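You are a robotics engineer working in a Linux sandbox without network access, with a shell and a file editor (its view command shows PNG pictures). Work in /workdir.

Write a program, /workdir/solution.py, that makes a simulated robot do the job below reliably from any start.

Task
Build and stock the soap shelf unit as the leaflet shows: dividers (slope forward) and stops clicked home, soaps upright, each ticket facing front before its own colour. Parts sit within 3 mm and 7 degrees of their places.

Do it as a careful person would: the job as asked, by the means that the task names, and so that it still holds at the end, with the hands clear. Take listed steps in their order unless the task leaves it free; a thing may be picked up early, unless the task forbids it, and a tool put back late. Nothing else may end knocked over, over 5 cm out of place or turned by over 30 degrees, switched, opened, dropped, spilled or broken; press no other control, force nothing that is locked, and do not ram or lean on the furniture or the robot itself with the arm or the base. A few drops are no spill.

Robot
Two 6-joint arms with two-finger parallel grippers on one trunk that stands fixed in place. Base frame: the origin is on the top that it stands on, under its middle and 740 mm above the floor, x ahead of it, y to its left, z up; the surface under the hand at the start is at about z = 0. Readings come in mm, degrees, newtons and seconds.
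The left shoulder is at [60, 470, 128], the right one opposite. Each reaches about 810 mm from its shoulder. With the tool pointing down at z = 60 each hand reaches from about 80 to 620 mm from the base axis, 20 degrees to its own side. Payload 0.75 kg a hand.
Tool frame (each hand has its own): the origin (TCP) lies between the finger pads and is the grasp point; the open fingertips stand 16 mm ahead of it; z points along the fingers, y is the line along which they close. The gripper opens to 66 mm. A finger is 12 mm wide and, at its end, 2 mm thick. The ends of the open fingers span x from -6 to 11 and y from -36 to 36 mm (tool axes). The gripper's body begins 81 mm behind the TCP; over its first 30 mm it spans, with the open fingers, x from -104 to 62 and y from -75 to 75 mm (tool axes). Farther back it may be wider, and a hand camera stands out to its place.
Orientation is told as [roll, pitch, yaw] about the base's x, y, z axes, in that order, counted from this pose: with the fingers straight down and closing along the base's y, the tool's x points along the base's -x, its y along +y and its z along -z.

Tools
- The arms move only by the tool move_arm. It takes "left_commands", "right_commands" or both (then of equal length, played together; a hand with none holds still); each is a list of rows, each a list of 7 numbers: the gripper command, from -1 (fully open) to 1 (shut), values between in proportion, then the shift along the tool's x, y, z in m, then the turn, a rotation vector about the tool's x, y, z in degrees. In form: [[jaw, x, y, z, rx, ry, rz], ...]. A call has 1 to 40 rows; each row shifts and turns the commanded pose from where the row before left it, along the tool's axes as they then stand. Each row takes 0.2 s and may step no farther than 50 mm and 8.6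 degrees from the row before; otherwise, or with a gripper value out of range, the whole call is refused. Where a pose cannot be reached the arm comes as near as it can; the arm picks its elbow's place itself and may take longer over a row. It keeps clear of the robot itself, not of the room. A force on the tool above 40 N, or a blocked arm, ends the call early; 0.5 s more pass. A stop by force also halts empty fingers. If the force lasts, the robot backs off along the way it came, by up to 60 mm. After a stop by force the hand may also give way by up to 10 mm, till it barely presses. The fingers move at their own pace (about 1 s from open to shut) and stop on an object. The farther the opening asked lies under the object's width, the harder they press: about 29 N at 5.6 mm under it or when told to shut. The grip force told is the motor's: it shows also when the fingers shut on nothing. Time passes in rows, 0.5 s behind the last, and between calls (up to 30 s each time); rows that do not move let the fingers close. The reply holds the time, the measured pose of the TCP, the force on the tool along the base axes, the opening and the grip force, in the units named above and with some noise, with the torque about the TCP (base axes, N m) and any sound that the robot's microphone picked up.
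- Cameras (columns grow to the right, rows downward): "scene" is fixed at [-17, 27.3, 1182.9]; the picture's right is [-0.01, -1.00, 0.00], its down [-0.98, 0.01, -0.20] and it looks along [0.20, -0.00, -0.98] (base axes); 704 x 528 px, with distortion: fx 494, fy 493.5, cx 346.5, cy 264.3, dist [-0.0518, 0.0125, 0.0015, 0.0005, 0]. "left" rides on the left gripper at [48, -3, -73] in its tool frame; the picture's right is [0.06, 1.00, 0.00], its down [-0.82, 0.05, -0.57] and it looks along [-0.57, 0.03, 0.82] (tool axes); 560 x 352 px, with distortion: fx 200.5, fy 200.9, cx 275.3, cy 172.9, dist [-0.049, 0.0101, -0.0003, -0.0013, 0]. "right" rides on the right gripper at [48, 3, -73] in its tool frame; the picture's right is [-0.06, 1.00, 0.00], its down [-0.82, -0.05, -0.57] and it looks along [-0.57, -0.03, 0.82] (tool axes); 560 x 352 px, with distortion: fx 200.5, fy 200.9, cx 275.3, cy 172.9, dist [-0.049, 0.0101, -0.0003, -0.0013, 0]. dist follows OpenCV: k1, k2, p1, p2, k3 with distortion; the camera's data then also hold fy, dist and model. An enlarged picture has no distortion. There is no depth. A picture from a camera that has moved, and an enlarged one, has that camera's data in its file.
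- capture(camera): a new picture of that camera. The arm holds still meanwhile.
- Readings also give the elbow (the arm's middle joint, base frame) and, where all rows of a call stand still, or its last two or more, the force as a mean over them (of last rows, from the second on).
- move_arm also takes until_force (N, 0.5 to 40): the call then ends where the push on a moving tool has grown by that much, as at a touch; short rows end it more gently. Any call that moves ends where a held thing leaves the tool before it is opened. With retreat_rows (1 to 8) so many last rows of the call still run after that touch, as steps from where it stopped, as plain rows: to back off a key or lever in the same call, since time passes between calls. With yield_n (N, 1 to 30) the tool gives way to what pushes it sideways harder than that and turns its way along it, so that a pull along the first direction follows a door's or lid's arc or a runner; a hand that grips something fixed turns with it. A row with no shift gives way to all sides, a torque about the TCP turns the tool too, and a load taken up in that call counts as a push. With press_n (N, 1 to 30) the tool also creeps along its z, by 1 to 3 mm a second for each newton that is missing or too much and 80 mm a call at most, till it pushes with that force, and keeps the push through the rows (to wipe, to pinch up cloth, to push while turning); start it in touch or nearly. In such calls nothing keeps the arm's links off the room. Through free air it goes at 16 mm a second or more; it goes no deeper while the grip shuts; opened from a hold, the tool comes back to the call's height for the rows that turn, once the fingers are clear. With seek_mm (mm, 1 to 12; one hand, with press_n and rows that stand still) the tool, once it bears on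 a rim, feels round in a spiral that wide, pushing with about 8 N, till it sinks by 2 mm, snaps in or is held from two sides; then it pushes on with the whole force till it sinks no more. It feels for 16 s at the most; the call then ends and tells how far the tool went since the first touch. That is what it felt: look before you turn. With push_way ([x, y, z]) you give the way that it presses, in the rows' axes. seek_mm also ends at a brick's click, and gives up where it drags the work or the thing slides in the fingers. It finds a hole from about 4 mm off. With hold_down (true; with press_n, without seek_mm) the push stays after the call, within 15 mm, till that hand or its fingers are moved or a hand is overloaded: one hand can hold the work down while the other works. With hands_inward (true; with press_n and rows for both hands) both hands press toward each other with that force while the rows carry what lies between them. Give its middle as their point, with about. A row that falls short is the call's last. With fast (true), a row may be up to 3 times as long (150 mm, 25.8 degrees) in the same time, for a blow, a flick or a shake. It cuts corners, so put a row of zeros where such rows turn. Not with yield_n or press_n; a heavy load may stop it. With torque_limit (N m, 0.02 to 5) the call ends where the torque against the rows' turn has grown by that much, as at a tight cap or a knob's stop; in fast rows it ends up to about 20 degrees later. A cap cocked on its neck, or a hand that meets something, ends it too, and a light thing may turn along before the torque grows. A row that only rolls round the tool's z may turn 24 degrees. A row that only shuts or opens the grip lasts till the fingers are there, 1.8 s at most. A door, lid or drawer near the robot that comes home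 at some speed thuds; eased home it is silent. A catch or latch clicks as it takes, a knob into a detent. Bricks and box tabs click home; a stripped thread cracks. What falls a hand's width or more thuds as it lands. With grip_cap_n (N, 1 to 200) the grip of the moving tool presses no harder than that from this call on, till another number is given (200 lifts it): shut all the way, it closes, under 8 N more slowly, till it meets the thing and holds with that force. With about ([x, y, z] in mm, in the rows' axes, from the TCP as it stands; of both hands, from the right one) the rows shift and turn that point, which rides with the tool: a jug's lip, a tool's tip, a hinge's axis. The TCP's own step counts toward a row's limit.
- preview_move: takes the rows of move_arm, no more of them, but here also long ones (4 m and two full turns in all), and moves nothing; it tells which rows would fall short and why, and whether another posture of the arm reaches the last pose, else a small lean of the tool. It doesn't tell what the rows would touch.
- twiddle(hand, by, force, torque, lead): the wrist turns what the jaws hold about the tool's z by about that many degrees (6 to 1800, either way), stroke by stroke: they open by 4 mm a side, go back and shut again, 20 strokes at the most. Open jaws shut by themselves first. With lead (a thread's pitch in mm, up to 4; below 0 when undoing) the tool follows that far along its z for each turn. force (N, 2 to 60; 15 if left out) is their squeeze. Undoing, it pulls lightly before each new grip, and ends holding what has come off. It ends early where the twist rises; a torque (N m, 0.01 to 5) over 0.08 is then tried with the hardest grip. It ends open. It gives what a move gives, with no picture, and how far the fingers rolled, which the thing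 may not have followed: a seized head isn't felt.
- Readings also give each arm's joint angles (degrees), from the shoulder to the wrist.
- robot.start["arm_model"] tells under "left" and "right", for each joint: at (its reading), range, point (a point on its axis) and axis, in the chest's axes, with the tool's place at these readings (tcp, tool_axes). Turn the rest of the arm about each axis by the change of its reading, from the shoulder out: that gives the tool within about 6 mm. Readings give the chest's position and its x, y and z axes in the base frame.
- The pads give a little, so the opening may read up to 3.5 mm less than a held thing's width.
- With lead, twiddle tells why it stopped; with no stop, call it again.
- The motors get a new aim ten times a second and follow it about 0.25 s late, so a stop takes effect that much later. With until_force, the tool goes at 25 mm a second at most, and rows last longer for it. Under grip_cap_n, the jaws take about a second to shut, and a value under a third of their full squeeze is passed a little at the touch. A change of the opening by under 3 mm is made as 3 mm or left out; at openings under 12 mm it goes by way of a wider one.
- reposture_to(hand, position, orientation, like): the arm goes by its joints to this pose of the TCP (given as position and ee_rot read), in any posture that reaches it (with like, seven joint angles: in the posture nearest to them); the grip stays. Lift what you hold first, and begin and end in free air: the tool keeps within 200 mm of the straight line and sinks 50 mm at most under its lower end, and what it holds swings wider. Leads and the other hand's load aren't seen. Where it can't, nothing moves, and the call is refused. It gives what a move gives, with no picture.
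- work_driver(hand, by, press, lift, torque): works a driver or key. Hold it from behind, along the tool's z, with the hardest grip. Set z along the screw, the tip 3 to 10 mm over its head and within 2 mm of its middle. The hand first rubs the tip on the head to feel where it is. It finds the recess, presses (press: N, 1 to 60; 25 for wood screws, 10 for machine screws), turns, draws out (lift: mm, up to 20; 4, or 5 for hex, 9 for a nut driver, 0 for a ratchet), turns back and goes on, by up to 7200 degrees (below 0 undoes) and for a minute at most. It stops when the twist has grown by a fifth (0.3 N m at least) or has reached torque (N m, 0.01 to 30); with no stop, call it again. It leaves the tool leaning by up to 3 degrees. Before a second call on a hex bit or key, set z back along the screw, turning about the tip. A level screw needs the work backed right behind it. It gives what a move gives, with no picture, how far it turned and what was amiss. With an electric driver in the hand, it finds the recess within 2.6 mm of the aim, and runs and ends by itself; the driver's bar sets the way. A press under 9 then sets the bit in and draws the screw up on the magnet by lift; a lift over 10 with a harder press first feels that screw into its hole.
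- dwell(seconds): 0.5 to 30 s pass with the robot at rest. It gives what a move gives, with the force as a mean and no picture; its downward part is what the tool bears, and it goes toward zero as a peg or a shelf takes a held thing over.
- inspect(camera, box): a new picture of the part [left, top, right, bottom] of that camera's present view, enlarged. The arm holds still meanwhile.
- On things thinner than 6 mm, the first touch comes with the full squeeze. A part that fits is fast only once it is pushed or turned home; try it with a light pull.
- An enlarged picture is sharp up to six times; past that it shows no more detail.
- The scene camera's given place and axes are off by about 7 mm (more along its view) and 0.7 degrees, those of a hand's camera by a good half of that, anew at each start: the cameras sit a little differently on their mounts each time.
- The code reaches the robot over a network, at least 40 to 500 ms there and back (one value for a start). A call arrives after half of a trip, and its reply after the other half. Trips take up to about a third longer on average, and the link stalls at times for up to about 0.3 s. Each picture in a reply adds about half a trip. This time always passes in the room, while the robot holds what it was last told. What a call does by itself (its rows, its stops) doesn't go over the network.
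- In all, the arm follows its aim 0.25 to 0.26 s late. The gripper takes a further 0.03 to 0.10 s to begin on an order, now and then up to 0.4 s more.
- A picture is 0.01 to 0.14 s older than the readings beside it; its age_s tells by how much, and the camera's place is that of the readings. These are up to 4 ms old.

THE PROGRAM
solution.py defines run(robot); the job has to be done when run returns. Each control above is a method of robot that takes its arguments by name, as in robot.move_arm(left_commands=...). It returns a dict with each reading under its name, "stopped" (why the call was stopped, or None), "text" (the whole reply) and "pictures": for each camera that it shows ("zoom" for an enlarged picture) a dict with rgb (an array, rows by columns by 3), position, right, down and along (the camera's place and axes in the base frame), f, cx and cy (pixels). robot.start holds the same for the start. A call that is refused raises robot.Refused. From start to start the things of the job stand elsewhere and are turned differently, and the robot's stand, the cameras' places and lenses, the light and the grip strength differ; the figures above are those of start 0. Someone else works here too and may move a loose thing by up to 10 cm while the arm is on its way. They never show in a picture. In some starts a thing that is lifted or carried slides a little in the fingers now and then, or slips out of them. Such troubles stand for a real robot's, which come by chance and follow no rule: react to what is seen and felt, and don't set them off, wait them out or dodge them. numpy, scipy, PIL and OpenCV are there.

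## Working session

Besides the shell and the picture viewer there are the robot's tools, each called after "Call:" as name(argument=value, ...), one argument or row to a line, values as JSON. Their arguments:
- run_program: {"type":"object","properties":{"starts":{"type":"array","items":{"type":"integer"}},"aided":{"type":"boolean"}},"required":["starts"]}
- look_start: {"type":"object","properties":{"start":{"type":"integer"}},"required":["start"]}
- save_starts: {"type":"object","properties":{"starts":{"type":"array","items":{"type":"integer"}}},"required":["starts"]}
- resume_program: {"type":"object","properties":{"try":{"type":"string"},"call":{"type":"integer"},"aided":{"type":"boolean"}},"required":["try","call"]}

Start 0 reads:
time: 0.0
left_position: [396.5, 469.6, 282.6]
left_ee_rot: [0.1, 0.6, 0.2]
left_ft_force: [0.4, 1.1, 0.6]
left_ft_torque: [-0.05, 0.05, 0.03]
left_gripper_width: 66.0
left_gripper_force: 0.0
left_joint angles: [0.2, -3.0, 0.0, 83.2, -0.1, 100.6, 0.2]
left_elbow: [103.0, 469.9, 431.3]
right_position: [305.6, -385.1, 287.9]
right_ee_rot: [-0.3, 0.4, 0.1]
right_ft_force: [0.7, 0.1, 0.1]
right_ft_torque: [0.0, 0.02, 0.0]
right_gripper_width: 66.0
right_gripper_force: 0.1
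right_joint angles: [19.1, -17.5, 0.0, 96.9, -0.1, 101.2, 19.0]
right_elbow: [28.0, -481.2, 432.0]
chest position: [-0.0, -0.0, 127.8]
chest axes: [[1.0, 0.0004, 0.0], [-0.0004, 1.0, 0.0], [0.0, 0.0, 1.0]]
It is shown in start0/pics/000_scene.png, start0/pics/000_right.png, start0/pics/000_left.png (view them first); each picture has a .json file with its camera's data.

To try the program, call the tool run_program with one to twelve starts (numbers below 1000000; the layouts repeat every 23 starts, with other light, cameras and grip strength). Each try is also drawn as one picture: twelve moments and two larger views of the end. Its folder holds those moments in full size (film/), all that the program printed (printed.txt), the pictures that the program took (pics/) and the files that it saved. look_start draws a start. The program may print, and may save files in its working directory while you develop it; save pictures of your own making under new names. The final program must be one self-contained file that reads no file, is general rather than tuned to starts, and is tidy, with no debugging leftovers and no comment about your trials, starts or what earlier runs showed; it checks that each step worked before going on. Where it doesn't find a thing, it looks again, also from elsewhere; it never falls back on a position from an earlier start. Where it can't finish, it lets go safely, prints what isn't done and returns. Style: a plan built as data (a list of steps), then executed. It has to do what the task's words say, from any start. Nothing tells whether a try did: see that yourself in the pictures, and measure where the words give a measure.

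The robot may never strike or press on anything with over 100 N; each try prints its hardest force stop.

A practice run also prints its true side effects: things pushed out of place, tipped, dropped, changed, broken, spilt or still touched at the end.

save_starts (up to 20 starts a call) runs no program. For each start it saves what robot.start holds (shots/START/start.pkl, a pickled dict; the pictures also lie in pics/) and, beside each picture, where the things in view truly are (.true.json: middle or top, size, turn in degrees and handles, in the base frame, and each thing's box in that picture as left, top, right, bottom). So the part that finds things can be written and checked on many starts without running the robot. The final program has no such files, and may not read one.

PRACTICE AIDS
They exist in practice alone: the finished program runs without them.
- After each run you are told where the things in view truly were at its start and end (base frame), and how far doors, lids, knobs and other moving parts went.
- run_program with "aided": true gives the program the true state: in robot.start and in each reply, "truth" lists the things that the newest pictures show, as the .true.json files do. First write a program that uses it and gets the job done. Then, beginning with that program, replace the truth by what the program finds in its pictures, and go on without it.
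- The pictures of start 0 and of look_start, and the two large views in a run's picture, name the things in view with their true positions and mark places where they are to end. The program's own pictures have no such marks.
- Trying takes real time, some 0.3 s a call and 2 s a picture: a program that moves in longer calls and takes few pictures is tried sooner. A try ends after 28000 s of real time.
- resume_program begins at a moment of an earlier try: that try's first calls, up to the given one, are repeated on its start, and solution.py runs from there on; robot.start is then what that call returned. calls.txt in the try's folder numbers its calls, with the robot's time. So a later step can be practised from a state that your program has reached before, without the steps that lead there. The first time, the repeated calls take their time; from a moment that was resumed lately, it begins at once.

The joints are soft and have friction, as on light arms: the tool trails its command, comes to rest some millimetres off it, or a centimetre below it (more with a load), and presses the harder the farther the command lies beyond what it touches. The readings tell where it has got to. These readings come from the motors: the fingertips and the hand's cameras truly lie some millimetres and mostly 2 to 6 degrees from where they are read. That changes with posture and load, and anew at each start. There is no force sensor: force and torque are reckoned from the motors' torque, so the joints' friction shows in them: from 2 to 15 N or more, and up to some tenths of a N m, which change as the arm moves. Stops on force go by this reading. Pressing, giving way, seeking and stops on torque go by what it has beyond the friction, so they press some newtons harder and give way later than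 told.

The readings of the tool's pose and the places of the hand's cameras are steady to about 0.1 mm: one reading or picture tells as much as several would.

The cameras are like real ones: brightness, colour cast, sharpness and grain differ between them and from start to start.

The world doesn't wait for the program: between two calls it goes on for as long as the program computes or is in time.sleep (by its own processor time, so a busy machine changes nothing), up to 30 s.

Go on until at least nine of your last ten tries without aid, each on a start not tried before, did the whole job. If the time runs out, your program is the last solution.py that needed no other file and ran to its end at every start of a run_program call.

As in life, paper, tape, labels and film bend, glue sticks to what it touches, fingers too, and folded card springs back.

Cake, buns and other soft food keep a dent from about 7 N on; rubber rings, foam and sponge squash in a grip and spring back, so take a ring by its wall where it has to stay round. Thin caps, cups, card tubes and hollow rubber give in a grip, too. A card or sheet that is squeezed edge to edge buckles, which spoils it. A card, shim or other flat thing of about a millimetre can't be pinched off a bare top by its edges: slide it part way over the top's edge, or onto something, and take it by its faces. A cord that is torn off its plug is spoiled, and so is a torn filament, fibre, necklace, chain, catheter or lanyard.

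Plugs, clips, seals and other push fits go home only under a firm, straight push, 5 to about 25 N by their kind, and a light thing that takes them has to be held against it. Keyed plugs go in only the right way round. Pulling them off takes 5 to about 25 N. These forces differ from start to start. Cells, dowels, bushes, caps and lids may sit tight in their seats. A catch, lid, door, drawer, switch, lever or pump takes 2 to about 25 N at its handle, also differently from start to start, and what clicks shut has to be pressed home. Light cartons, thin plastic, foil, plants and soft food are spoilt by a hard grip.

```bash
cd /workdir; ls -laR . | head -50; cat start0/pics/*.json; nproc; free -g; python3 -V
```

```text
.:
total 16
drwxr-xr-x  4 agent agent 4096 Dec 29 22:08 .
drwxr-xr-x 22 root  root  4096 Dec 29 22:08 ..
drwxr-xr-x  2 agent agent 4096 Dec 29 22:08 pics
drwxr-xr-x  3 agent agent 4096 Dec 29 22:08 start0

./pics:
total 8
drwxr-xr-x 2 agent agent 4096 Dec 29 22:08 .
drwxr-xr-x 4 agent agent 4096 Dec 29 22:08 ..

./start0:
total 12
drwxr-xr-x 3 agent agent 4096 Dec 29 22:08 .
drwxr-xr-x 4 agent agent 4096 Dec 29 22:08 ..
drwxr-xr-x 2 agent agent 4096 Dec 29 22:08 pics

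./start0/pics:
total 928
drwxr-xr-x 2 agent agent   4096 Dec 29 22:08 .
drwxr-xr-x 3 agent agent   4096 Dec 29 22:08 ..
-rw-r--r-- 1 agent agent    270 Jan  1  1970 000_left.json
-rw-r--r-- 1 agent agent 222462 Jan  1  1970 000_left.png
-rw-r--r-- 1 agent agent    276 Jan  1  1970 000_right.json
-rw-r--r-- 1 agent agent 225153 Jan  1  1970 000_right.png
-rw-r--r-- 1 agent agent    271 Jan  1  1970 000_scene.json
-rw-r--r-- 1 agent agent 477682 Jan  1  1970 000_scene.png
{"position": [349.8, 466.9, 355.9], "right": [-0.0625, 0.998, 0.0026], "down": [0.8224, 0.05, 0.5666], "along": [0.5654, 0.0377, -0.824], "f": 200.5, "cx": 275.3, "cy": 172.9, "fy": 200.9, "dist": [-0.049, 0.0101, -0.0003, -0.0013, 0], "model": "radial", "age_s": 0.078}{"position": [257.6, -382.1, 361.7], "right": [0.0582, 0.9983, -0.005], "down": [0.8205, -0.0449, 0.5699], "along": [0.5687, -0.0373, -0.8217], "f": 200.5, "cx": 275.3, "cy": 172.9, "fy": 200.9, "dist": [-0.049, 0.0101, -0.0003, -0.0013, 0], "model": "radial", "age_s": 0.084}{"position": [-17.0, 27.3, 1182.9], "right": [-0.012, -0.9999, 0.0], "down": [-0.9807, 0.0118, -0.195], "along": [0.195, -0.0023, -0.9808], "f": 494.0, "cx": 346.5, "cy": 264.3, "fy": 493.5, "dist": [-0.0518, 0.0125, 0.0015, 0.0005, 0], "model": "radial", "age_s": 0.099}2
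               total        used        free      shared  buff/cache   available
Mem:               3           0           3           0           0           3
Swap:              0           0           0
Python 3.13.15
```

View /workdir/start0/pics/000_scene.png

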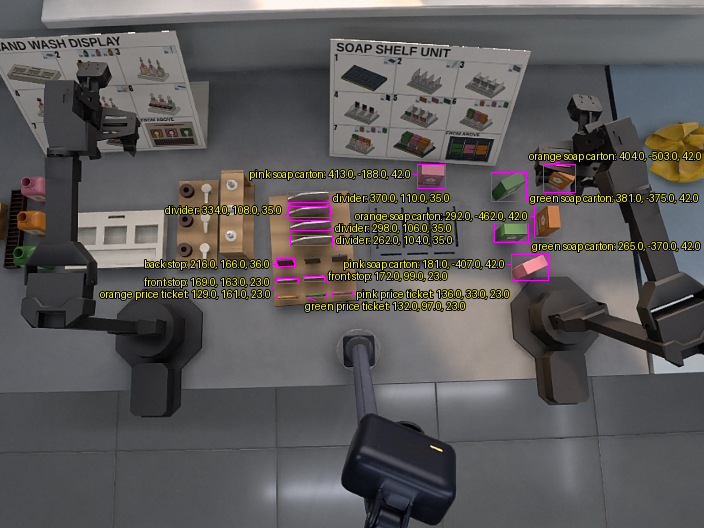

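View /workdir/start0/pics/000_right.png

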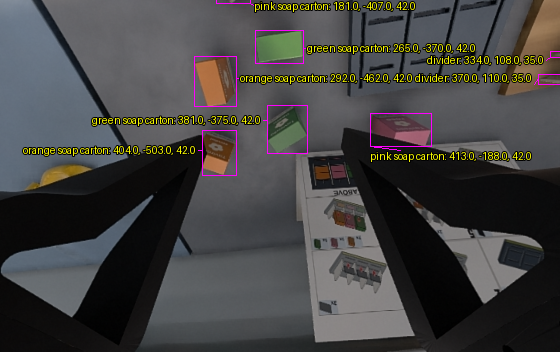

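View /workdir/start0/pics/000_left.png

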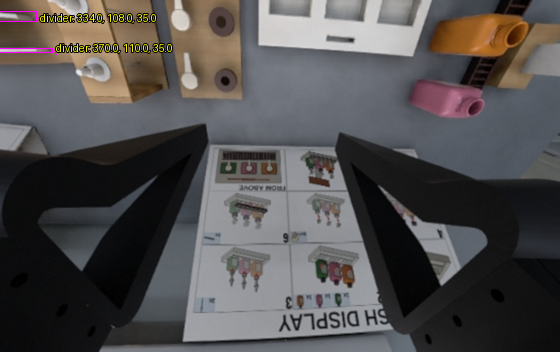

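Call:
save_starts(
  starts=[0,1,2,3,4,5,6,7,8,9,10,11,12,13,14,15,16,17,18,19],
)

```text
shots/0: start.pkl, pics/000_scene.true.json, pics/000_right.true.json, pics/000_left.true.json
shots/1: start.pkl, pics/000_scene.true.json, pics/000_right.true.json, pics/000_left.true.json
shots/2: start.pkl, pics/000_scene.true.json, pics/000_right.true.json, pics/000_left.true.json
shots/3: start.pkl, pics/000_scene.true.json, pics/000_right.true.json, pics/000_left.true.json
shots/4: start.pkl, pics/000_scene.true.json, pics/000_right.true.json, pics/000_left.true.json
shots/5: start.pkl, pics/000_scene.true.json, pics/000_right.true.json, pics/000_left.true.json
shots/6: start.pkl, pics/000_scene.true.json, pics/000_right.true.json, pics/000_left.true.json
shots/7: start.pkl, pics/000_scene.true.json, pics/000_right.true.json, pics/000_left.true.json
shots/8: start.pkl, pics/000_scene.true.json, pics/000_right.true.json, pics/000_left.true.json
shots/9: start.pkl, pics/000_scene.true.json, pics/000_right.true.json, pics/000_left.true.json
shots/10: start.pkl, pics/000_scene.true.json, pics/000_right.true.json, pics/000_left.true.json
shots/11: start.pkl, pics/000_scene.true.json, pics/000_right.true.json, pics/000_left.true.json
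shots/12: start.pkl, pics/000_scene.true.json, pics/000_right.true.json, pics/000_left.true.json
shots/13: start.pkl, pics/000_scene.true.json, pics/000_right.true.json, pics/000_left.true.json
shots/14: start.pkl, pics/000_scene.true.json, pics/000_right.true.json, pics/000_left.true.json
shots/15: start.pkl, pics/000_scene.true.json, pics/000_right.true.json, pics/000_left.true.json
shots/16: start.pkl, pics/000_scene.true.json, pics/000_right.true.json, pics/000_left.true.json
shots/17: start.pkl, pics/000_scene.true.json, pics/000_right.true.json, pics/000_left.true.json
shots/18: start.pkl, pics/000_scene.true.json, pics/000_right.true.json, pics/000_left.true.json
shots/19: start.pkl, pics/000_scene.true.json, pics/000_right.true.json, pics/000_left.true.json
```

```bash
cd /workdir; cat > solution.py <<'E'
import pickle
def run(robot):
    print({k:(v if k not in('pictures',) else list(v)) for k,v in robot.start.items()})
    print([m for m in dir(robot) if not m.startswith('_')])
    for box in ([325,30,535,175],[330,50,440,130],[420,50,530,130],[325,100,435,170],[410,110,520,175],[260,180,377,310],[365,185,482,275],[460,150,600,290]):
        r=robot.inspect(camera='scene',box=box)
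        print(r['text'])
        print({k:(v if k!='rgb' else v.shape) for k,v in r['pictures']['zoom'].items()})
E
```

```text
(no output)
```

Call:
run_program(
  starts=[0],
  aided=true,
)

```text
start 0: the program ran to its end; ended at 2 s after 8 calls; force stops 0; side effects: none; picture: runs/002_start0/film.png
truly, at the start (base frame, mm): green price ticket middle [132.0, 97.0, 23.0], turned -87.0 degrees; green soap carton middle [265.0, -370.0, 42.0], turned 88.0 degrees; green soap carton middle [381.0, -375.0, 42.0], turned 115.0 degrees; pink price ticket middle [136.0, 33.0, 23.0], turned -87.0 degrees; pink soap carton middle [181.0, -407.0, 42.0], turned -68.0 degrees; pink soap carton middle [413.0, -188.0, 42.0], turned -95.0 degrees; orange price ticket middle [129.0, 161.0, 23.0], turned -87.0 degrees; orange soap carton middle [292.0, -462.0, 42.0], turned 179.0 degrees; orange soap carton middle [404.0, -503.0, 42.0], turned 58.0 degrees; divider middle [262.0, 104.0, 35.0], turned -177.0 degrees; divider middle [298.0, 106.0, 35.0], turned -177.0 degrees; divider middle [334.0, 108.0, 35.0], turned -177.0 degrees; divider middle [370.0, 110.0, 35.0], turned -177.0 degrees; front stop middle [169.0, 163.0, 23.0], turned -87.0 degrees; back stop middle [216.0, 166.0, 36.0], turned -87.0 degrees; front stop middle [172.0, 99.0, 23.0], turned -87.0 degrees
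truly, at the end (base frame, mm): green price ticket middle [132.0, 97.0, 23.0], turned -87.0 degrees; green soap carton middle [265.0, -370.0, 42.0], turned 88.0 degrees; green soap carton middle [381.0, -375.0, 42.0], turned 115.0 degrees; pink price ticket middle [136.0, 33.0, 23.0], turned -87.0 degrees; pink soap carton middle [181.0, -407.0, 42.0], turned -68.0 degrees; pink soap carton middle [413.0, -188.0, 42.0], turned -95.0 degrees; orange price ticket middle [129.0, 161.0, 23.0], turned -87.0 degrees; orange soap carton middle [292.0, -462.0, 42.0], turned 179.0 degrees; orange soap carton middle [404.0, -503.0, 42.0], turned 58.0 degrees; divider middle [262.0, 104.0, 35.0], turned -177.0 degrees; divider middle [298.0, 106.0, 35.0], turned -177.0 degrees; divider middle [334.0, 108.0, 35.0], turned -177.0 degrees; divider middle [370.0, 110.0, 35.0], turned -177.0 degrees; front stop middle [169.0, 163.0, 23.0], turned -87.0 degrees; back stop middle [216.0, 166.0, 36.0], turned -87.0 degrees; front stop middle [172.0, 99.0, 23.0], turned -87.0 degrees
.0008, 1.0, -0.0046], [-0.0073, -0.0046, -1.0]]}}}
['Refused', 'start']
3.29 times; it has an f, cx and cy of its own
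{'position': array([ -17. ,   27.3, 1182.9]), 'right': array([-0.012 , -0.9999,  0.    ]), 'down': array([-0.9807,  0.0118, -0.195 ]), 'along': array([ 0.195 , -0.0023, -0.9808]), 'f': 1625.9, 'cx': 71.8, 'cy': 803.8, 'age_s': 0.086, 'rgb': (525, 704, 3)}
6.32 times; it has an f, cx and cy of its own
{'position': array([ -17. ,   27.3, 1182.9]), 'right': array([-0.012 , -0.9999,  0.    ]), 'down': array([-0.9807,  0.0118, -0.195 ]), 'along': array([ 0.195 , -0.0023, -0.9808]), 'f': 3123.9, 'cx': 105.8, 'cy': 1376.9, 'age_s': 0.086, 'rgb': (525, 704, 3)}
6.25 times; it has an f, cx and cy of its own
{'position': array([ -17. ,   27.3, 1182.9]), 'right': array([-0.012 , -0.9999,  0.    ]), 'down': array([-0.9807,  0.0118, -0.195 ]), 'along': array([ 0.195 , -0.0023, -0.9808]), 'f': 3086.2, 'cx': -461.8, 'cy': 1367.2, 'age_s': 0.097, 'rgb': (525, 704, 3)}
6.35 times; it has an f, cx and cy of its own
{'position': array([ -17. ,   27.3, 1182.9]), 'right': array([-0.012 , -0.9999,  0.    ]), 'down': array([-0.9807,  0.0118, -0.195 ]), 'along': array([ 0.195 , -0.0023, -0.9808]), 'f': 3135.8, 'cx': 137.6, 'cy': 1089.4, 'age_s': 0.088, 'rgb': (525, 704, 3)}
6.30 times; it has an f, cx and cy of its own
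{'position': array([ -17. ,   27.3, 1182.9]), 'right': array([-0.012 , -0.9999,  0.    ]), 'down': array([-0.9807,  0.0118, -0.195 ]), 'along': array([ 0.195 , -0.0023, -0.9808]), 'f': 3112.0, 'cx': -401.4, 'cy': 1037.6, 'age_s': 0.088, 'rgb': (525, 704, 3)}
4.02 times; it has an f, cx and cy of its own
{'position': array([ -17. ,   27.3, 1182.9]), 'right': array([-0.012 , -0.9999,  0.    ]), 'down': array([-0.9807,  0.0118, -0.195 ]), 'along': array([ 0.195 , -0.0023, -0.9808]), 'f': 1985.8, 'cx': 465.1, 'cy': 340.5, 'age_s': 0.089, 'rgb': (525, 704, 3)}
5.79 times; it has an f, cx and cy of its own
{'position': array([ -17. ,   27.3, 1182.9]), 'right': array([-0.012 , -0.9999,  0.    ]), 'down': array([-0.9807,  0.0118, -0.195 ]), 'along': array([ 0.195 , -0.0023, -0.9808]), 'f': 2862.2, 'cx': -96.0, 'cy': 462.6, 'age_s': 0.089, 'rgb': (525, 704, 3)}
3.69 times; it has an f, cx and cy of its own
{'position': array([ -17. ,   27.3, 1182.9]), 'right': array([-0.012 , -0.9999,  0.    ]), 'down': array([-0.9807,  0.0118, -0.195 ]), 'along': array([ 0.195 , -0.0023, -0.9808]), 'f': 1821.0, 'cx': -332.3, 'cy': 429.4, 'age_s': 0.1, 'rgb': (525, 704, 3)}
```

```bash
cd /workdir; ls -R runs | head -60; head -c 6000 runs/002_start0/printed.txt; echo; cat shots/0/pics/000_scene.true.json
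```

```text
runs:
002_start0

runs/002_start0:
calls.txt
film
film.png
pics
printed.txt
solution.py

runs/002_start0/film:
00_0s.png
01_0s.png
02_0s.png
03_0s.png
04_0s.png
05_0s.png
06_2s.png
07_2s.png
08_2s.png
09_2s.png
10_2s.png
11_2s.png

runs/002_start0/pics:
000_left.json
000_left.png
000_right.json
000_right.png
000_scene.json
000_scene.png
001_zoom.json
001_zoom.png
002_zoom.json
002_zoom.png
003_zoom.json
003_zoom.png
004_zoom.json
004_zoom.png
005_zoom.json
005_zoom.png
006_zoom.json
006_zoom.png
007_zoom.json
007_zoom.png
008_zoom.json
008_zoom.png
{'stopped': None, 'text': 'time: 0.0\nleft_position: [396.5, 469.6, 282.6]\nleft_ee_rot: [0.1, 0.6, 0.2]\nleft_ft_force: [0.4, 1.1, 0.6]\nleft_ft_torque: [-0.05, 0.05, 0.03]\nleft_gripper_width: 66.0\nleft_gripper_force: 0.0\nleft_joint angles: [0.2, -3.0, 0.0, 83.2, -0.1, 100.6, 0.2]\nleft_elbow: [103.0, 469.9, 431.3]\nright_position: [305.6, -385.1, 287.9]\nright_ee_rot: [-0.3, 0.4, 0.1]\nright_ft_force: [0.7, 0.1, 0.1]\nright_ft_torque: [0.0, 0.02, 0.0]\nright_gripper_width: 66.0\nright_gripper_force: 0.1\nright_joint angles: [19.1, -17.5, 0.0, 96.9, -0.1, 101.2, 19.0]\nright_elbow: [28.0, -481.2, 432.0]\nchest position: [-0.0, -0.0, 127.8]\nchest axes: [[1.0, 0.0004, 0.0], [-0.0004, 1.0, 0.0], [0.0, 0.0, 1.0]]', 'time': 0.0, 'left_position': [396.5, 469.6, 282.6], 'left_ee_rot': [0.1, 0.6, 0.2], 'left_ft_force': [0.4, 1.1, 0.6], 'left_ft_torque': [-0.05, 0.05, 0.03], 'left_gripper_width': 66.0, 'left_gripper_force': 0.0, 'left_joint angles': [0.2, -3.0, 0.0, 83.2, -0.1, 100.6, 0.2], 'left_elbow': [103.0, 469.9, 431.3], 'right_position': [305.6, -385.1, 287.9], 'right_ee_rot': [-0.3, 0.4, 0.1], 'right_ft_force': [0.7, 0.1, 0.1], 'right_ft_torque': [0.0, 0.02, 0.0], 'right_gripper_width': 66.0, 'right_gripper_force':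 0.1, 'right_joint angles': [19.1, -17.5, 0.0, 96.9, -0.1, 101.2, 19.0], 'right_elbow': [28.0, -481.2, 432.0], 'chest position': [-0.0, -0.0, 127.8], 'chest axes': [[1.0, 0.0004, 0.0], [-0.0004, 1.0, 0.0], [0.0, 0.0, 1.0]], 'truth': [{'name': 'green price ticket', 'centre': [132.0, 97.0, 23.0], 'size': [48.0, 3.0, 34.0], 'yaw': -87.0, 'tilt': 0, 'foot_top_z': [6.0, 40.0]}, {'name': 'green soap carton', 'centre': [265.0, -370.0, 42.0], 'size': [54.0, 27.0, 84.0], 'yaw': 88.0, 'tilt': 0, 'foot_top_z': [0.0, 84.0]}, {'name': 'green soap carton', 'centre': [381.0, -375.0, 42.0], 'size': [54.0, 27.0, 84.0], 'yaw': 115.0, 'tilt': 0, 'foot_top_z': [0.0, 84.0]}, {'name': 'pink price ticket', 'centre': [136.0, 33.0, 23.0], 'size': [48.0, 3.0, 34.0], 'yaw': -87.0, 'tilt': 0, 'foot_top_z': [6.0, 40.0]}, {'name': 'pink soap carton', 'centre': [181.0, -407.0, 42.0], 'size': [54.0, 27.0, 84.0], 'yaw': -68.0, 'tilt': 0, 'foot_top_z': [0.0, 84.0]}, {'name': 'pink soap carton', 'centre': [413.0, -188.0, 42.0], 'size': [54.0, 27.0, 84.0], 'yaw': -95.0, 'tilt': 0, 'foot_top_z': [0.0, 84.0]}, {'name': 'orange price ticket', 'centre': [129.0, 161.0, 23.0], 'size': [48.0, 3.0, 34.0], 'yaw': -87.0, 'tilt': 0, 'foot_top_z': [6.0, 40.0]}, {'name': 'orange soap carton', 'centre': [292.0, -462.0, 42.0], 'size': [54.0, 27.0, 84.0], 'yaw': 179.0, 'tilt': 0, 'foot_top_z': [0.0, 84.0]}, {'name': 'orange soap carton', 'centre': [404.0, -503.0, 42.0], 'size': [54.0, 27.0, 84.0], 'yaw': 58.0, 'tilt': 0, 'foot_top_z': [0.0, 84.0]}, {'name': 'divider', 'centre': [262.0, 104.0, 35.0], 'size': [4.0, 100.0, 58.0], 'yaw': -177.0, 'tilt': 0, 'foot_top_z': [6.0, 64.0]}, {'name': 'divider', 'centre': [298.0, 106.0, 35.0], 'size': [4.0, 100.0, 58.0], 'yaw': -177.0, 'tilt': 0, 'foot_top_z': [6.0, 64.0]}, {'name': 'divider',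 'centre': [334.0, 108.0, 35.0], 'size': [4.0, 100.0, 58.0], 'yaw': -177.0, 'tilt': 0, 'foot_top_z': [6.0, 64.0]}, {'name': 'divider', 'centre': [370.0, 110.0, 35.0], 'size': [4.0, 100.0, 58.0], 'yaw': -177.0, 'tilt': 0, 'foot_top_z': [6.0, 64.0]}, {'name': 'front stop', 'centre': [169.0, 163.0, 23.0], 'size': [48.0, 4.0, 34.0], 'yaw': -87.0, 'tilt': 0, 'foot_top_z': [6.0, 40.0]}, {'name': 'back stop', 'centre': [216.0, 166.0, 36.0], 'size': [36.0, 18.0, 60.0], 'yaw': -87.0, 'tilt': 1, 'foot_top_z': [6.0, 66.0]}, {'name': 'front stop', 'centre': [172.0, 99.0, 23.0], 'size': [48.0, 4.0, 34.0], 'yaw': -87.0, 'tilt': 0, 'foot_top_z': [6.0, 40.0]}], 'pictures': ['scene', 'right', 'left'], 'arm_model': {'left': {'at': [0.16, -3.04, 0.0, 83.16, -0.12, 100.56, 0.22], 'range': [[-175.0, 175.0], [-104.0, 70.0], [0.0, 0.0], [2.0, 178.0], [-175.0, 175.0], [-105.0, 126.0], [-175.0, 175.0]], 'point': [[60.0, 470.0, -48.0], [60.0, 470.0, 0.0], [60.0, 470.0, 0.0], [103.6, 469.9, 302.8], [300.6, 469.3, 337.1], [399.1, 469.0, 354.3], [397.9, 469.3, 249.5]], 'axis': [[0.0, 0.0, -1.0], [0.0029, 1.0, 0.0], [0.0, 0.0, 0.0], [0.0029, 1.0, 0.0], [-0.9852, 0.0028, -0.1716], [0.0025, 1.0, 0.0021], [0.0119, -0.0022, 0.9999]], 'slides': [False, False, False, False, False, False, False], 'tcp': [396.8, 469.5, 154.5], 'tool_axes': [[-0.9999, -0.0023, 0.0111], [-0.0022, 1.0, 0.0022], [-0.0111, 0.0022, -0.9999]]}, 'right': {'at': [19.14, -17.53, 0.0, 96.87, -0.1, 101.18, 19.03], 'range': [[-175.0, 175.0], [-104.0, 70.0], [0.0, 0.0], [2.0, 178.0], [-175.0, 175.0], [-105.0, 126.0], [-175.0, 175.0]], 'point': [[60.0, -470.0, -48.0], [60.0, -470.0, 0.0], [60.0, -470.0, 0.0], [28.3, -481.0, 304.0], [214.0, -416.6, 341.0], [306.8, -384.3, 359.5], [306.0, -384.8, 254.8]], 'axis': [[0.0, 0.0, 1.0], [-0.3279,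 0.9447, 0.0], [0.0, 0.0, 0.0], [-0.3279, 0.9447, 0.0], [0.9284, 0.3223, 0.1849], [-0.3276, 0.9448, -0.0017], [-0.0081, -0.0046, -1.0]], 'slides': [False, False, False, False, False, False, False], 'tcp': [305.3, -385.2, 159.8], 'tool_axes': [[-1.0, -0.0008, 0.0073], [-0.0008, 1.0, -0.0046], [-0.0073, -0.0046, -1.0]]}}}
['Refused', 'start']
3.29 times; it has an f, cx and cy of its own
{'position': array([ -17. ,   27.3, 1182.9]), 'right': array([-0.012 , -0.9999,  0.    ]), 'down': array([-0.9807,  0.0118, -0.195 ]), 'along': array([ 0.195 , -0.0023, -0.9808]), 'f': 1625.9, 'cx': 71.8, 'cy': 803.8, 'age_s': 0.086, 'rgb': (525, 704, 3)}
6.32 times; it has an f, cx and cy of its own
{'position': array([ -17. ,   27.3, 1182.9]), 'right': array([-0.012 , -0.9999,  0.    ]), 'down': array([-0.9807,  0.0118, -0.195 ]), 'along': array([ 0.195 , -0.0023, -0.9808]), 'f': 3123.9, 'cx': 105.8, 'cy': 1376.9, 'age_s': 0.086, 'rgb': (525, 704, 3)}
6.25 times; it has an f, cx and cy of its own
{'position': array([ -17. ,   27.3, 1182.9]), 'right': array([-0.012 , -0.9999,  0.    ]), 'down': array([-0.9807,  0.0118, -0.195 ]), 'along': array([ 0.195
{"time_s": 0.0, "things": [{"name": "green price ticket", "centre": [132.0, 97.0, 23.0], "size": [48.0, 3.0, 34.0], "yaw": -87.0, "tilt": 0, "foot_top_z": [6.0, 40.0], "box": [305, 293, 326, 297]}, {"name": "green soap carton", "centre": [265.0, -370.0, 42.0], "size": [54.0, 27.0, 84.0], "yaw": 88.0, "tilt": 0, "foot_top_z": [0.0, 84.0], "box": [494, 223, 528, 242]}, {"name": "green soap carton", "centre": [381.0, -375.0, 42.0], "size": [54.0, 27.0, 84.0], "yaw": 115.0, "tilt": 0, "foot_top_z": [0.0, 84.0], "box": [491, 172, 526, 201]}, {"name": "pink price ticket", "centre": [136.0, 33.0, 23.0], "size": [48.0, 3.0, 34.0], "yaw": -87.0, "tilt":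 0, "foot_top_z": [6.0, 40.0], "box": [332, 291, 352, 295]}, {"name": "pink soap carton", "centre": [181.0, -407.0, 42.0], "size": [54.0, 27.0, 84.0], "yaw": -68.0, "tilt": 0, "foot_top_z": [0.0, 84.0], "box": [511, 254, 548, 280]}, {"name": "pink soap carton", "centre": [413.0, -188.0, 42.0], "size": [54.0, 27.0, 84.0], "yaw": -95.0, "tilt": 0, "foot_top_z": [0.0, 84.0], "box": [417, 164, 445, 188]}, {"name": "orange price ticket", "centre": [129.0, 161.0, 23.0], "size": [48.0, 3.0, 34.0], "yaw": -87.0, "tilt": 0, "foot_top_z": [6.0, 40.0], "box": [277, 295, 299, 299]}, {"name": "orange soap carton", "centre": [292.0, -462.0, 42.0], "size": [54.0, 27.0, 84.0], "yaw": 179.0, "tilt": 0, "foot_top_z": [0.0, 84.0], "box": [534, 205, 561, 237]}, {"name": "orange soap carton", "centre": [404.0, -503.0, 42.0], "size": [54.0, 27.0, 84.0], "yaw": 58.0, "tilt": 0, "foot_top_z": [0.0, 84.0], "box": [543, 164, 575, 192]}, {"name": "divider", "centre": [262.0, 104.0, 35.0], "size": [4.0, 100.0, 58.0], "yaw": -177.0, "tilt": 0, "foot_top_z": [6.0, 64.0], "box": [290, 235, 332, 245]}, {"name": "divider", "centre": [298.0, 106.0, 35.0], "size": [4.0, 100.0, 58.0], "yaw": -177.0, "tilt": 0, "foot_top_z": [6.0, 64.0], "box": [289, 220, 331, 230]}, {"name": "divider", "centre": [334.0, 108.0, 35.0], "size": [4.0, 100.0, 58.0], "yaw": -177.0, "tilt": 0, "foot_top_z": [6.0, 64.0], "box": [288, 206, 330, 217]}, {"name": "divider", "centre": [370.0, 110.0, 35.0], "size": [4.0, 100.0, 58.0], "yaw": -177.0, "tilt": 0, "foot_top_z": [6.0, 64.0], "box": [287, 191, 329, 202]}, {"name": "front stop", "centre": [169.0, 163.0, 23.0], "size": [48.0, 4.0, 34.0], "yaw": -87.0, "tilt": 0, "foot_top_z": [6.0, 40.0], "box": [276, 278, 298, 283]}, {"name": "back stop", "centre": [216.0, 166.0, 36.0], "size":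 [36.0, 18.0, 60.0], "yaw": -87.0, "tilt": 1, "foot_top_z": [6.0, 66.0], "box": [276, 258, 294, 266]}, {"name": "front stop", "centre": [172.0, 99.0, 23.0], "size": [48.0, 4.0, 34.0], "yaw": -87.0, "tilt": 0, "foot_top_z": [6.0, 40.0], "box": [303, 276, 324, 281]}]}
```

View /workdir/runs/002_start0/pics/001_zoom.png

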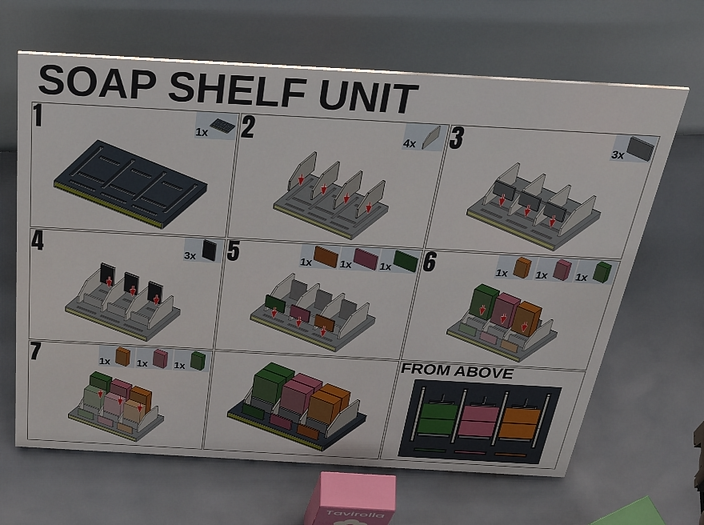

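View /workdir/runs/002_start0/pics/002_zoom.png

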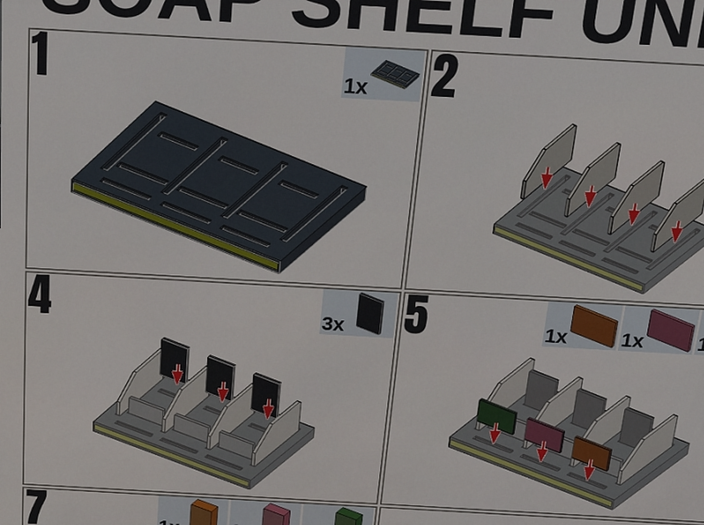

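View /workdir/runs/002_start0/pics/005_zoom.png

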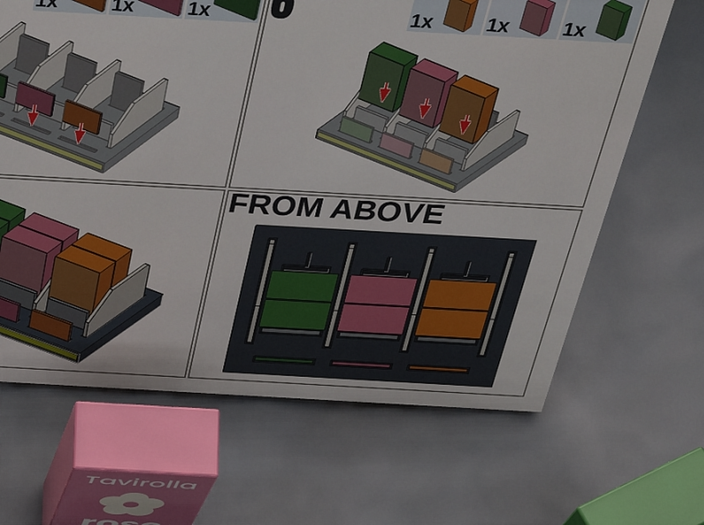

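View /workdir/runs/002_start0/pics/006_zoom.png

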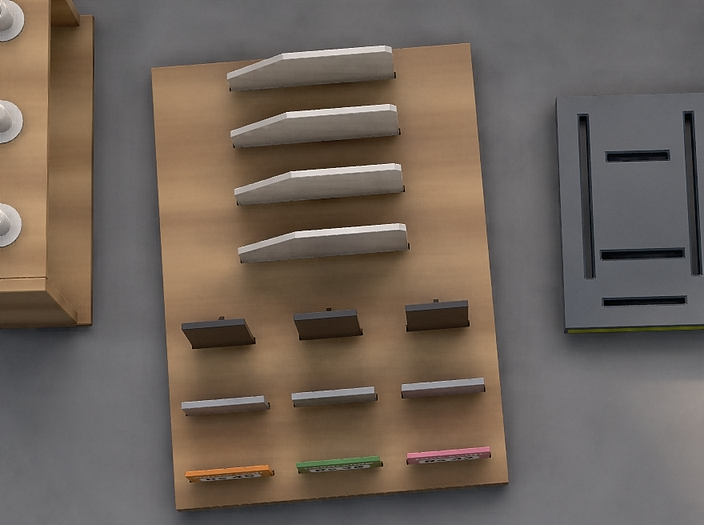

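View /workdir/runs/002_start0/pics/007_zoom.png

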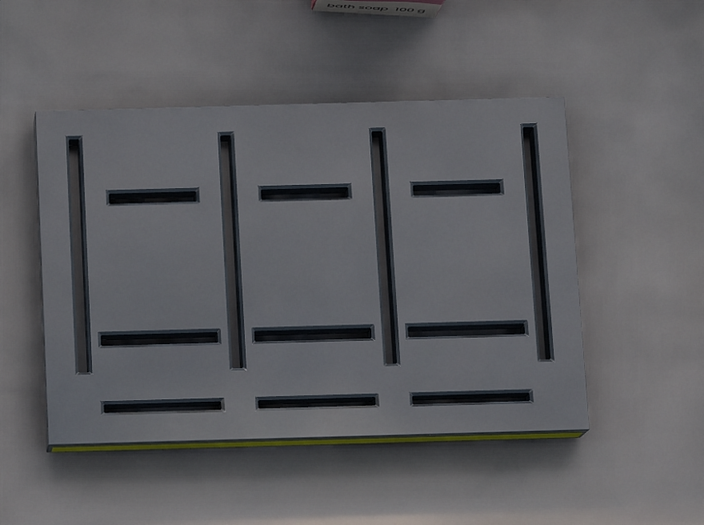

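View /workdir/runs/002_start0/film.png

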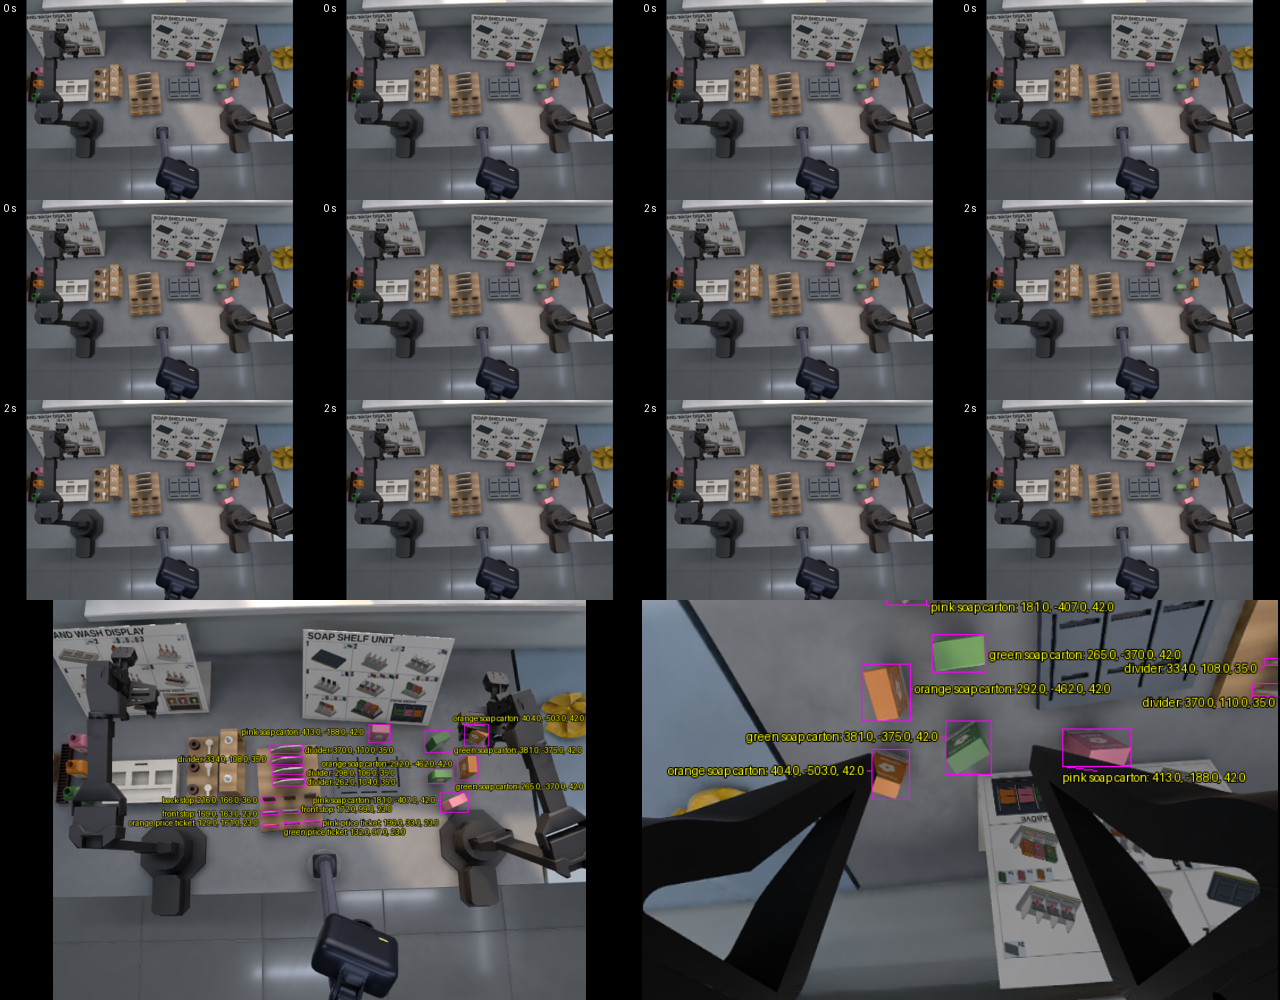

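```bash
cd /workdir; cat > mont.py <<'E'
import sys
from PIL import Image, ImageDraw
def mont(files,out,cols=3,size=None,crop=None,labels=None):
    ims=[Image.open(f).convert('RGB') if isinstance(f,str) else Image.fromarray(f) for f in files]
    if crop: ims=[i.crop(crop) for i in ims]
    if size: ims=[i.resize(size,Image.LANCZOS) for i in ims]
    w=max(i.width for i in ims);h=max(i.height for i in ims)
    rows=(len(ims)+cols-1)//cols
    M=Image.new('RGB',(w*cols,h*rows))
    for k,i in enumerate(ims):
        M.paste(i,((k%cols)*w,(k//cols)*h))
        l=labels[k] if labels else (files[k][-28:] if isinstance(files[k],str) else str(k))
        ImageDraw.Draw(M).text(((k%cols)*w+3,(k//cols)*h+3),l,fill=(255,255,0))
    M.save(out)
if __name__=='__main__':
    mont(sys.argv[3:],sys.argv[1],int(sys.argv[2]))
E
python3 -c "
from mont import *
mont([f'shots/{i}/pics/000_scene.png' for i in range(10)],'m1.png',2,crop=(0,20,704,340))
mont([f'shots/{i}/pics/000_scene.png' for i in range(10,20)],'m2.png',2,crop=(0,20,704,340))
"
python3 - <<'E'
import json
for i in range(20):
    t=json.load(open(f'/workdir/shots/{i}/pics/000_scene.true.json'))['things']
    print(i,' | '.join(f"{x['name'].replace(' price ticket','T').replace(' soap carton','S').replace('divider','D').replace('front stop','F').replace('back stop','B')} {x['centre'][0]:.0f},{x['centre'][1]:.0f},{x['yaw']:.0f}" for x in t))
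E
```

```text
0 greenT 132,97,-87 | greenS 265,-370,88 | greenS 381,-375,115 | pinkT 136,33,-87 | pinkS 181,-407,-68 | pinkS 413,-188,-95 | orangeT 129,161,-87 | orangeS 292,-462,179 | orangeS 404,-503,58 | D 262,104,-177 | D 298,106,-177 | D 334,108,-177 | D 370,110,-177 | F 169,163,-87 | B 216,166,-87 | F 172,99,-87
1 greenT 145,277,-99 | greenS 372,-155,-152 | greenS 272,-240,15 | pinkT 135,213,-99 | pinkS 350,-274,-23 | pinkS 271,-327,103 | orangeT 154,340,-99 | orangeS 155,89,-106 | orangeS 87,9,77 | D 273,257,171 | D 309,251,171 | D 344,246,171 | D 380,240,171 | F 194,334,-99 | B 241,326,-99 | F 184,270,-99
2 greenT 199,173,-89 | greenS 180,-264,80 | greenS 374,-346,-109 | pinkT 201,109,-89 | pinkS 84,-113,2 | pinkS 306,-287,103 | orangeT 197,237,-89 | orangeS 431,-69,51 | orangeS 331,-442,11 | D 329,177,-179 | D 365,178,-179 | D 401,179,-179 | D 437,180,-179 | F 237,238,-89 | B 285,240,-89 | F 239,174,-89
3 greenT 184,89,-82 | greenS 114,-60,59 | greenS 330,-350,93 | pinkT 194,25,-82 | pinkS 265,-414,-32 | pinkS 159,-342,-148 | orangeT 175,152,-82 | orangeS 143,-185,-3 | orangeS 446,-287,53 | D 313,107,-172 | D 349,113,-172 | D 384,118,-172 | D 420,123,-172 | F 215,158,-82 | B 262,165,-82 | F 224,94,-82
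4 greenT 204,184,-84 | greenS 148,-48,-72 | greenS 242,-231,-126 | pinkT 211,120,-84 | pinkS 51,-216,-129 | pinkS 402,-229,28 | orangeT 197,248,-84 | orangeS 191,-372,143 | orangeS 426,-133,161 | D 333,198,-174 | D 369,201,-174 | D 405,205,-174 | D 441,209,-174 | F 237,252,-84 | B 284,257,-84 | F 244,188,-84
5 greenT 155,255,-87 | greenS 433,-110,81 | greenS 420,-193,-174 | pinkT 159,192,-87 | pinkS 120,-11,113 | pinkS 335,-236,178 | orangeT 152,319,-87 | orangeS 248,-243,-134 | orangeS 351,-376,-130 | D 285,263,-177 | D 321,265,-177 | D 357,267,-177 | D 393,269,-177 | F 191,322,-87 | B 239,324,-87 | F 195,258,-87
6 greenT 190,225,-95 | greenS 344,-217,114 | greenS 279,-429,129 | pinkT 185,161,-95 | pinkS 150,-205,-8 | pinkS 470,-257,176 | orangeT 196,289,-95 | orangeS 91,-25,44 | orangeS 98,-324,-138 | D 320,214,175 | D 356,211,175 | D 392,208,175 | D 428,205,175 | F 236,285,-95 | B 283,281,-95 | F 230,222,-95
7 greenT 230,183,-80 | greenS 346,-312,122 | greenS 279,-220,-44 | pinkT 241,120,-80 | pinkS 449,48,-164 | pinkS 332,-436,56 | orangeT 219,246,-80 | orangeS 432,-64,122 | orangeS 427,-279,-124 | D 358,206,-170 | D 393,212,-170 | D 429,219,-170 | D 464,225,-170 | F 258,253,-80 | B 305,262,-80 | F 269,190,-80
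8 greenT 158,225,-89 | greenS 410,-113,-118 | greenS 270,-276,-51 | pinkT 159,161,-89 | pinkS 406,59,-94 | pinkS 390,-212,155 | orangeT 156,289,-89 | orangeS 114,36,-45 | orangeS 492,-262,-159 | D 288,228,-179 | D 323,229,-179 | D 359,230,-179 | D 395,231,-179 | F 196,290,-89 | B 244,291,-89 | F 198,226,-89
9 greenT 235,199,-88 | greenS 320,-326,99 | greenS 254,-248,-65 | pinkT 237,135,-88 | pinkS 100,-230,156 | pinkS 487,-313,-103 | orangeT 233,263,-88 | orangeS 386,-138,-87 | orangeS 444,-61,-4 | D 365,204,-178 | D 401,205,-178 | D 437,206,-178 | D 473,208,-178 | F 273,264,-88 | B 320,266,-88 | F 275,200,-88
10 greenT 169,204,-85 | greenS 208,-451,80 | greenS 229,-317,170 | pinkT 174,140,-85 | pinkS 125,-25,41 | pinkS 113,-203,32 | orangeT 164,267,-85 | orangeS 65,-298,-123 | orangeS 437,-216,-111 | D 299,214,-175 | D 334,217,-175 | D 370,220,-175 | D 406,223,-175 | F 204,271,-85 | B 251,275,-85 | F 209,207,-85
11 greenT 218,184,-85 | greenS 52,-231,9 | greenS 269,-221,-99 | pinkT 224,120,-85 | pinkS 323,-217,-97 | pinkS 413,-26,-137 | orangeT 212,248,-85 | orangeS 397,-296,62 | orangeS 49,-115,-65 | D 347,196,-175 | D 383,199,-175 | D 419,202,-175 | D 455,206,-175 | F 252,251,-85 | B 299,256,-85 | F 258,187,-85
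12 greenT 206,180,-81 | greenS 158,-71,175 | greenS 457,-211,-51 | pinkT 215,117,-81 | pinkS 448,-291,-16 | orangeT 196,243,-81 | orangeS 78,-147,158 | orangeS 370,-449,-38 | D 334,200,-171 | D 370,205,-171 | D 405,210,-171 | D 441,216,-171 | F 236,249,-81 | B 283,256,-81 | F 245,186,-81 | B 292,193,-81
13 greenT 230,127,-84 | greenS 407,-386,-163 | greenS 416,-159,-49 | pinkT 236,64,-84 | pinkS 168,-265,-171 | pinkS 420,-34,-142 | orangeT 223,191,-84 | orangeS 301,-266,-84 | orangeS 263,-416,111 | D 359,141,-174 | D 395,144,-174 | D 431,148,-174 | D 466,152,-174 | F 263,195,-84 | B 310,200,-84 | F 270,131,-84
14 greenT 192,165,-96 | greenS 126,-45,-29 | greenS 307,-456,32 | pinkT 186,101,-96 | pinkS 359,-377,105 | pinkS 463,-252,-114 | orangeT 199,229,-96 | orangeS 188,-298,60 | orangeS 439,-171,145 | D 322,152,174 | D 357,148,174 | D 393,145,174 | D 429,141,174 | F 239,225,-96 | B 286,220,-96 | F 232,161,-96
15 greenT 237,201,-88 | greenS 310,-251,115 | greenS 469,-265,-68 | pinkT 239,137,-88 | pinkS 407,43,-173 | pinkS 411,-283,-89 | orangeT 235,265,-88 | orangeS 124,-156,175 | orangeS 61,-292,-94 | D 367,205,-178 | D 403,206,-178 | D 439,208,-178 | D 475,209,-178 | F 275,266,-88 | B 323,268,-88 | F 277,202,-88
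16 greenT 198,177,-89 | greenS 414,-129,-55 | greenS 54,-131,-154 | pinkT 199,113,-89 | pinkS 415,-35,-41 | pinkS 179,-290,-141 | orangeT 197,241,-89 | orangeS 270,-268,117 | orangeS 400,-282,-108 | D 328,179,-179 | D 364,180,-179 | D 400,180,-179 | D 436,181,-179 | F 237,241,-89 | B 284,242,-89 | F 238,177,-89
17 greenT 233,210,-97 | greenS 125,35,126 | greenS 138,-121,-51 | pinkT 225,147,-97 | pinkS 426,-168,1 | pinkS 157,-215,5 | orangeT 241,273,-97 | orangeS 379,-249,157 | orangeS 425,-340,-121 | D 362,193,173 | D 398,189,173 | D 433,184,173 | D 469,180,173 | F 281,268,-97 | B 328,262,-97 | F 273,205,-97
18 greenT 133,192,-83 | greenS 406,-48,129 | greenS 382,-260,118 | pinkT 140,129,-83 | pinkS 474,-296,125 | pinkS 74,-179,-49 | orangeT 125,256,-83 | orangeS 330,-454,111 | orangeS 449,-150,-12 | D 262,208,-173 | D 297,212,-173 | D 333,216,-173 | D 369,220,-173 | F 165,261,-83 | B 212,266,-83 | F 172,197,-83
19 greenT 143,255,-89 | greenS 247,-368,110 | greenS 283,-180,-83 | pinkT 144,191,-89 | pinkS 125,3,2 | pinkS 245,-255,-31 | orangeT 142,319,-89 | orangeS 445,15,-60 | orangeS 450,-199,-133 | D 273,257,-179 | D 309,258,-179 | D 345,259,-179 | D 381,259,-179 | F 182,320,-89 | B 230,321,-89 | F 183,256,-89
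```

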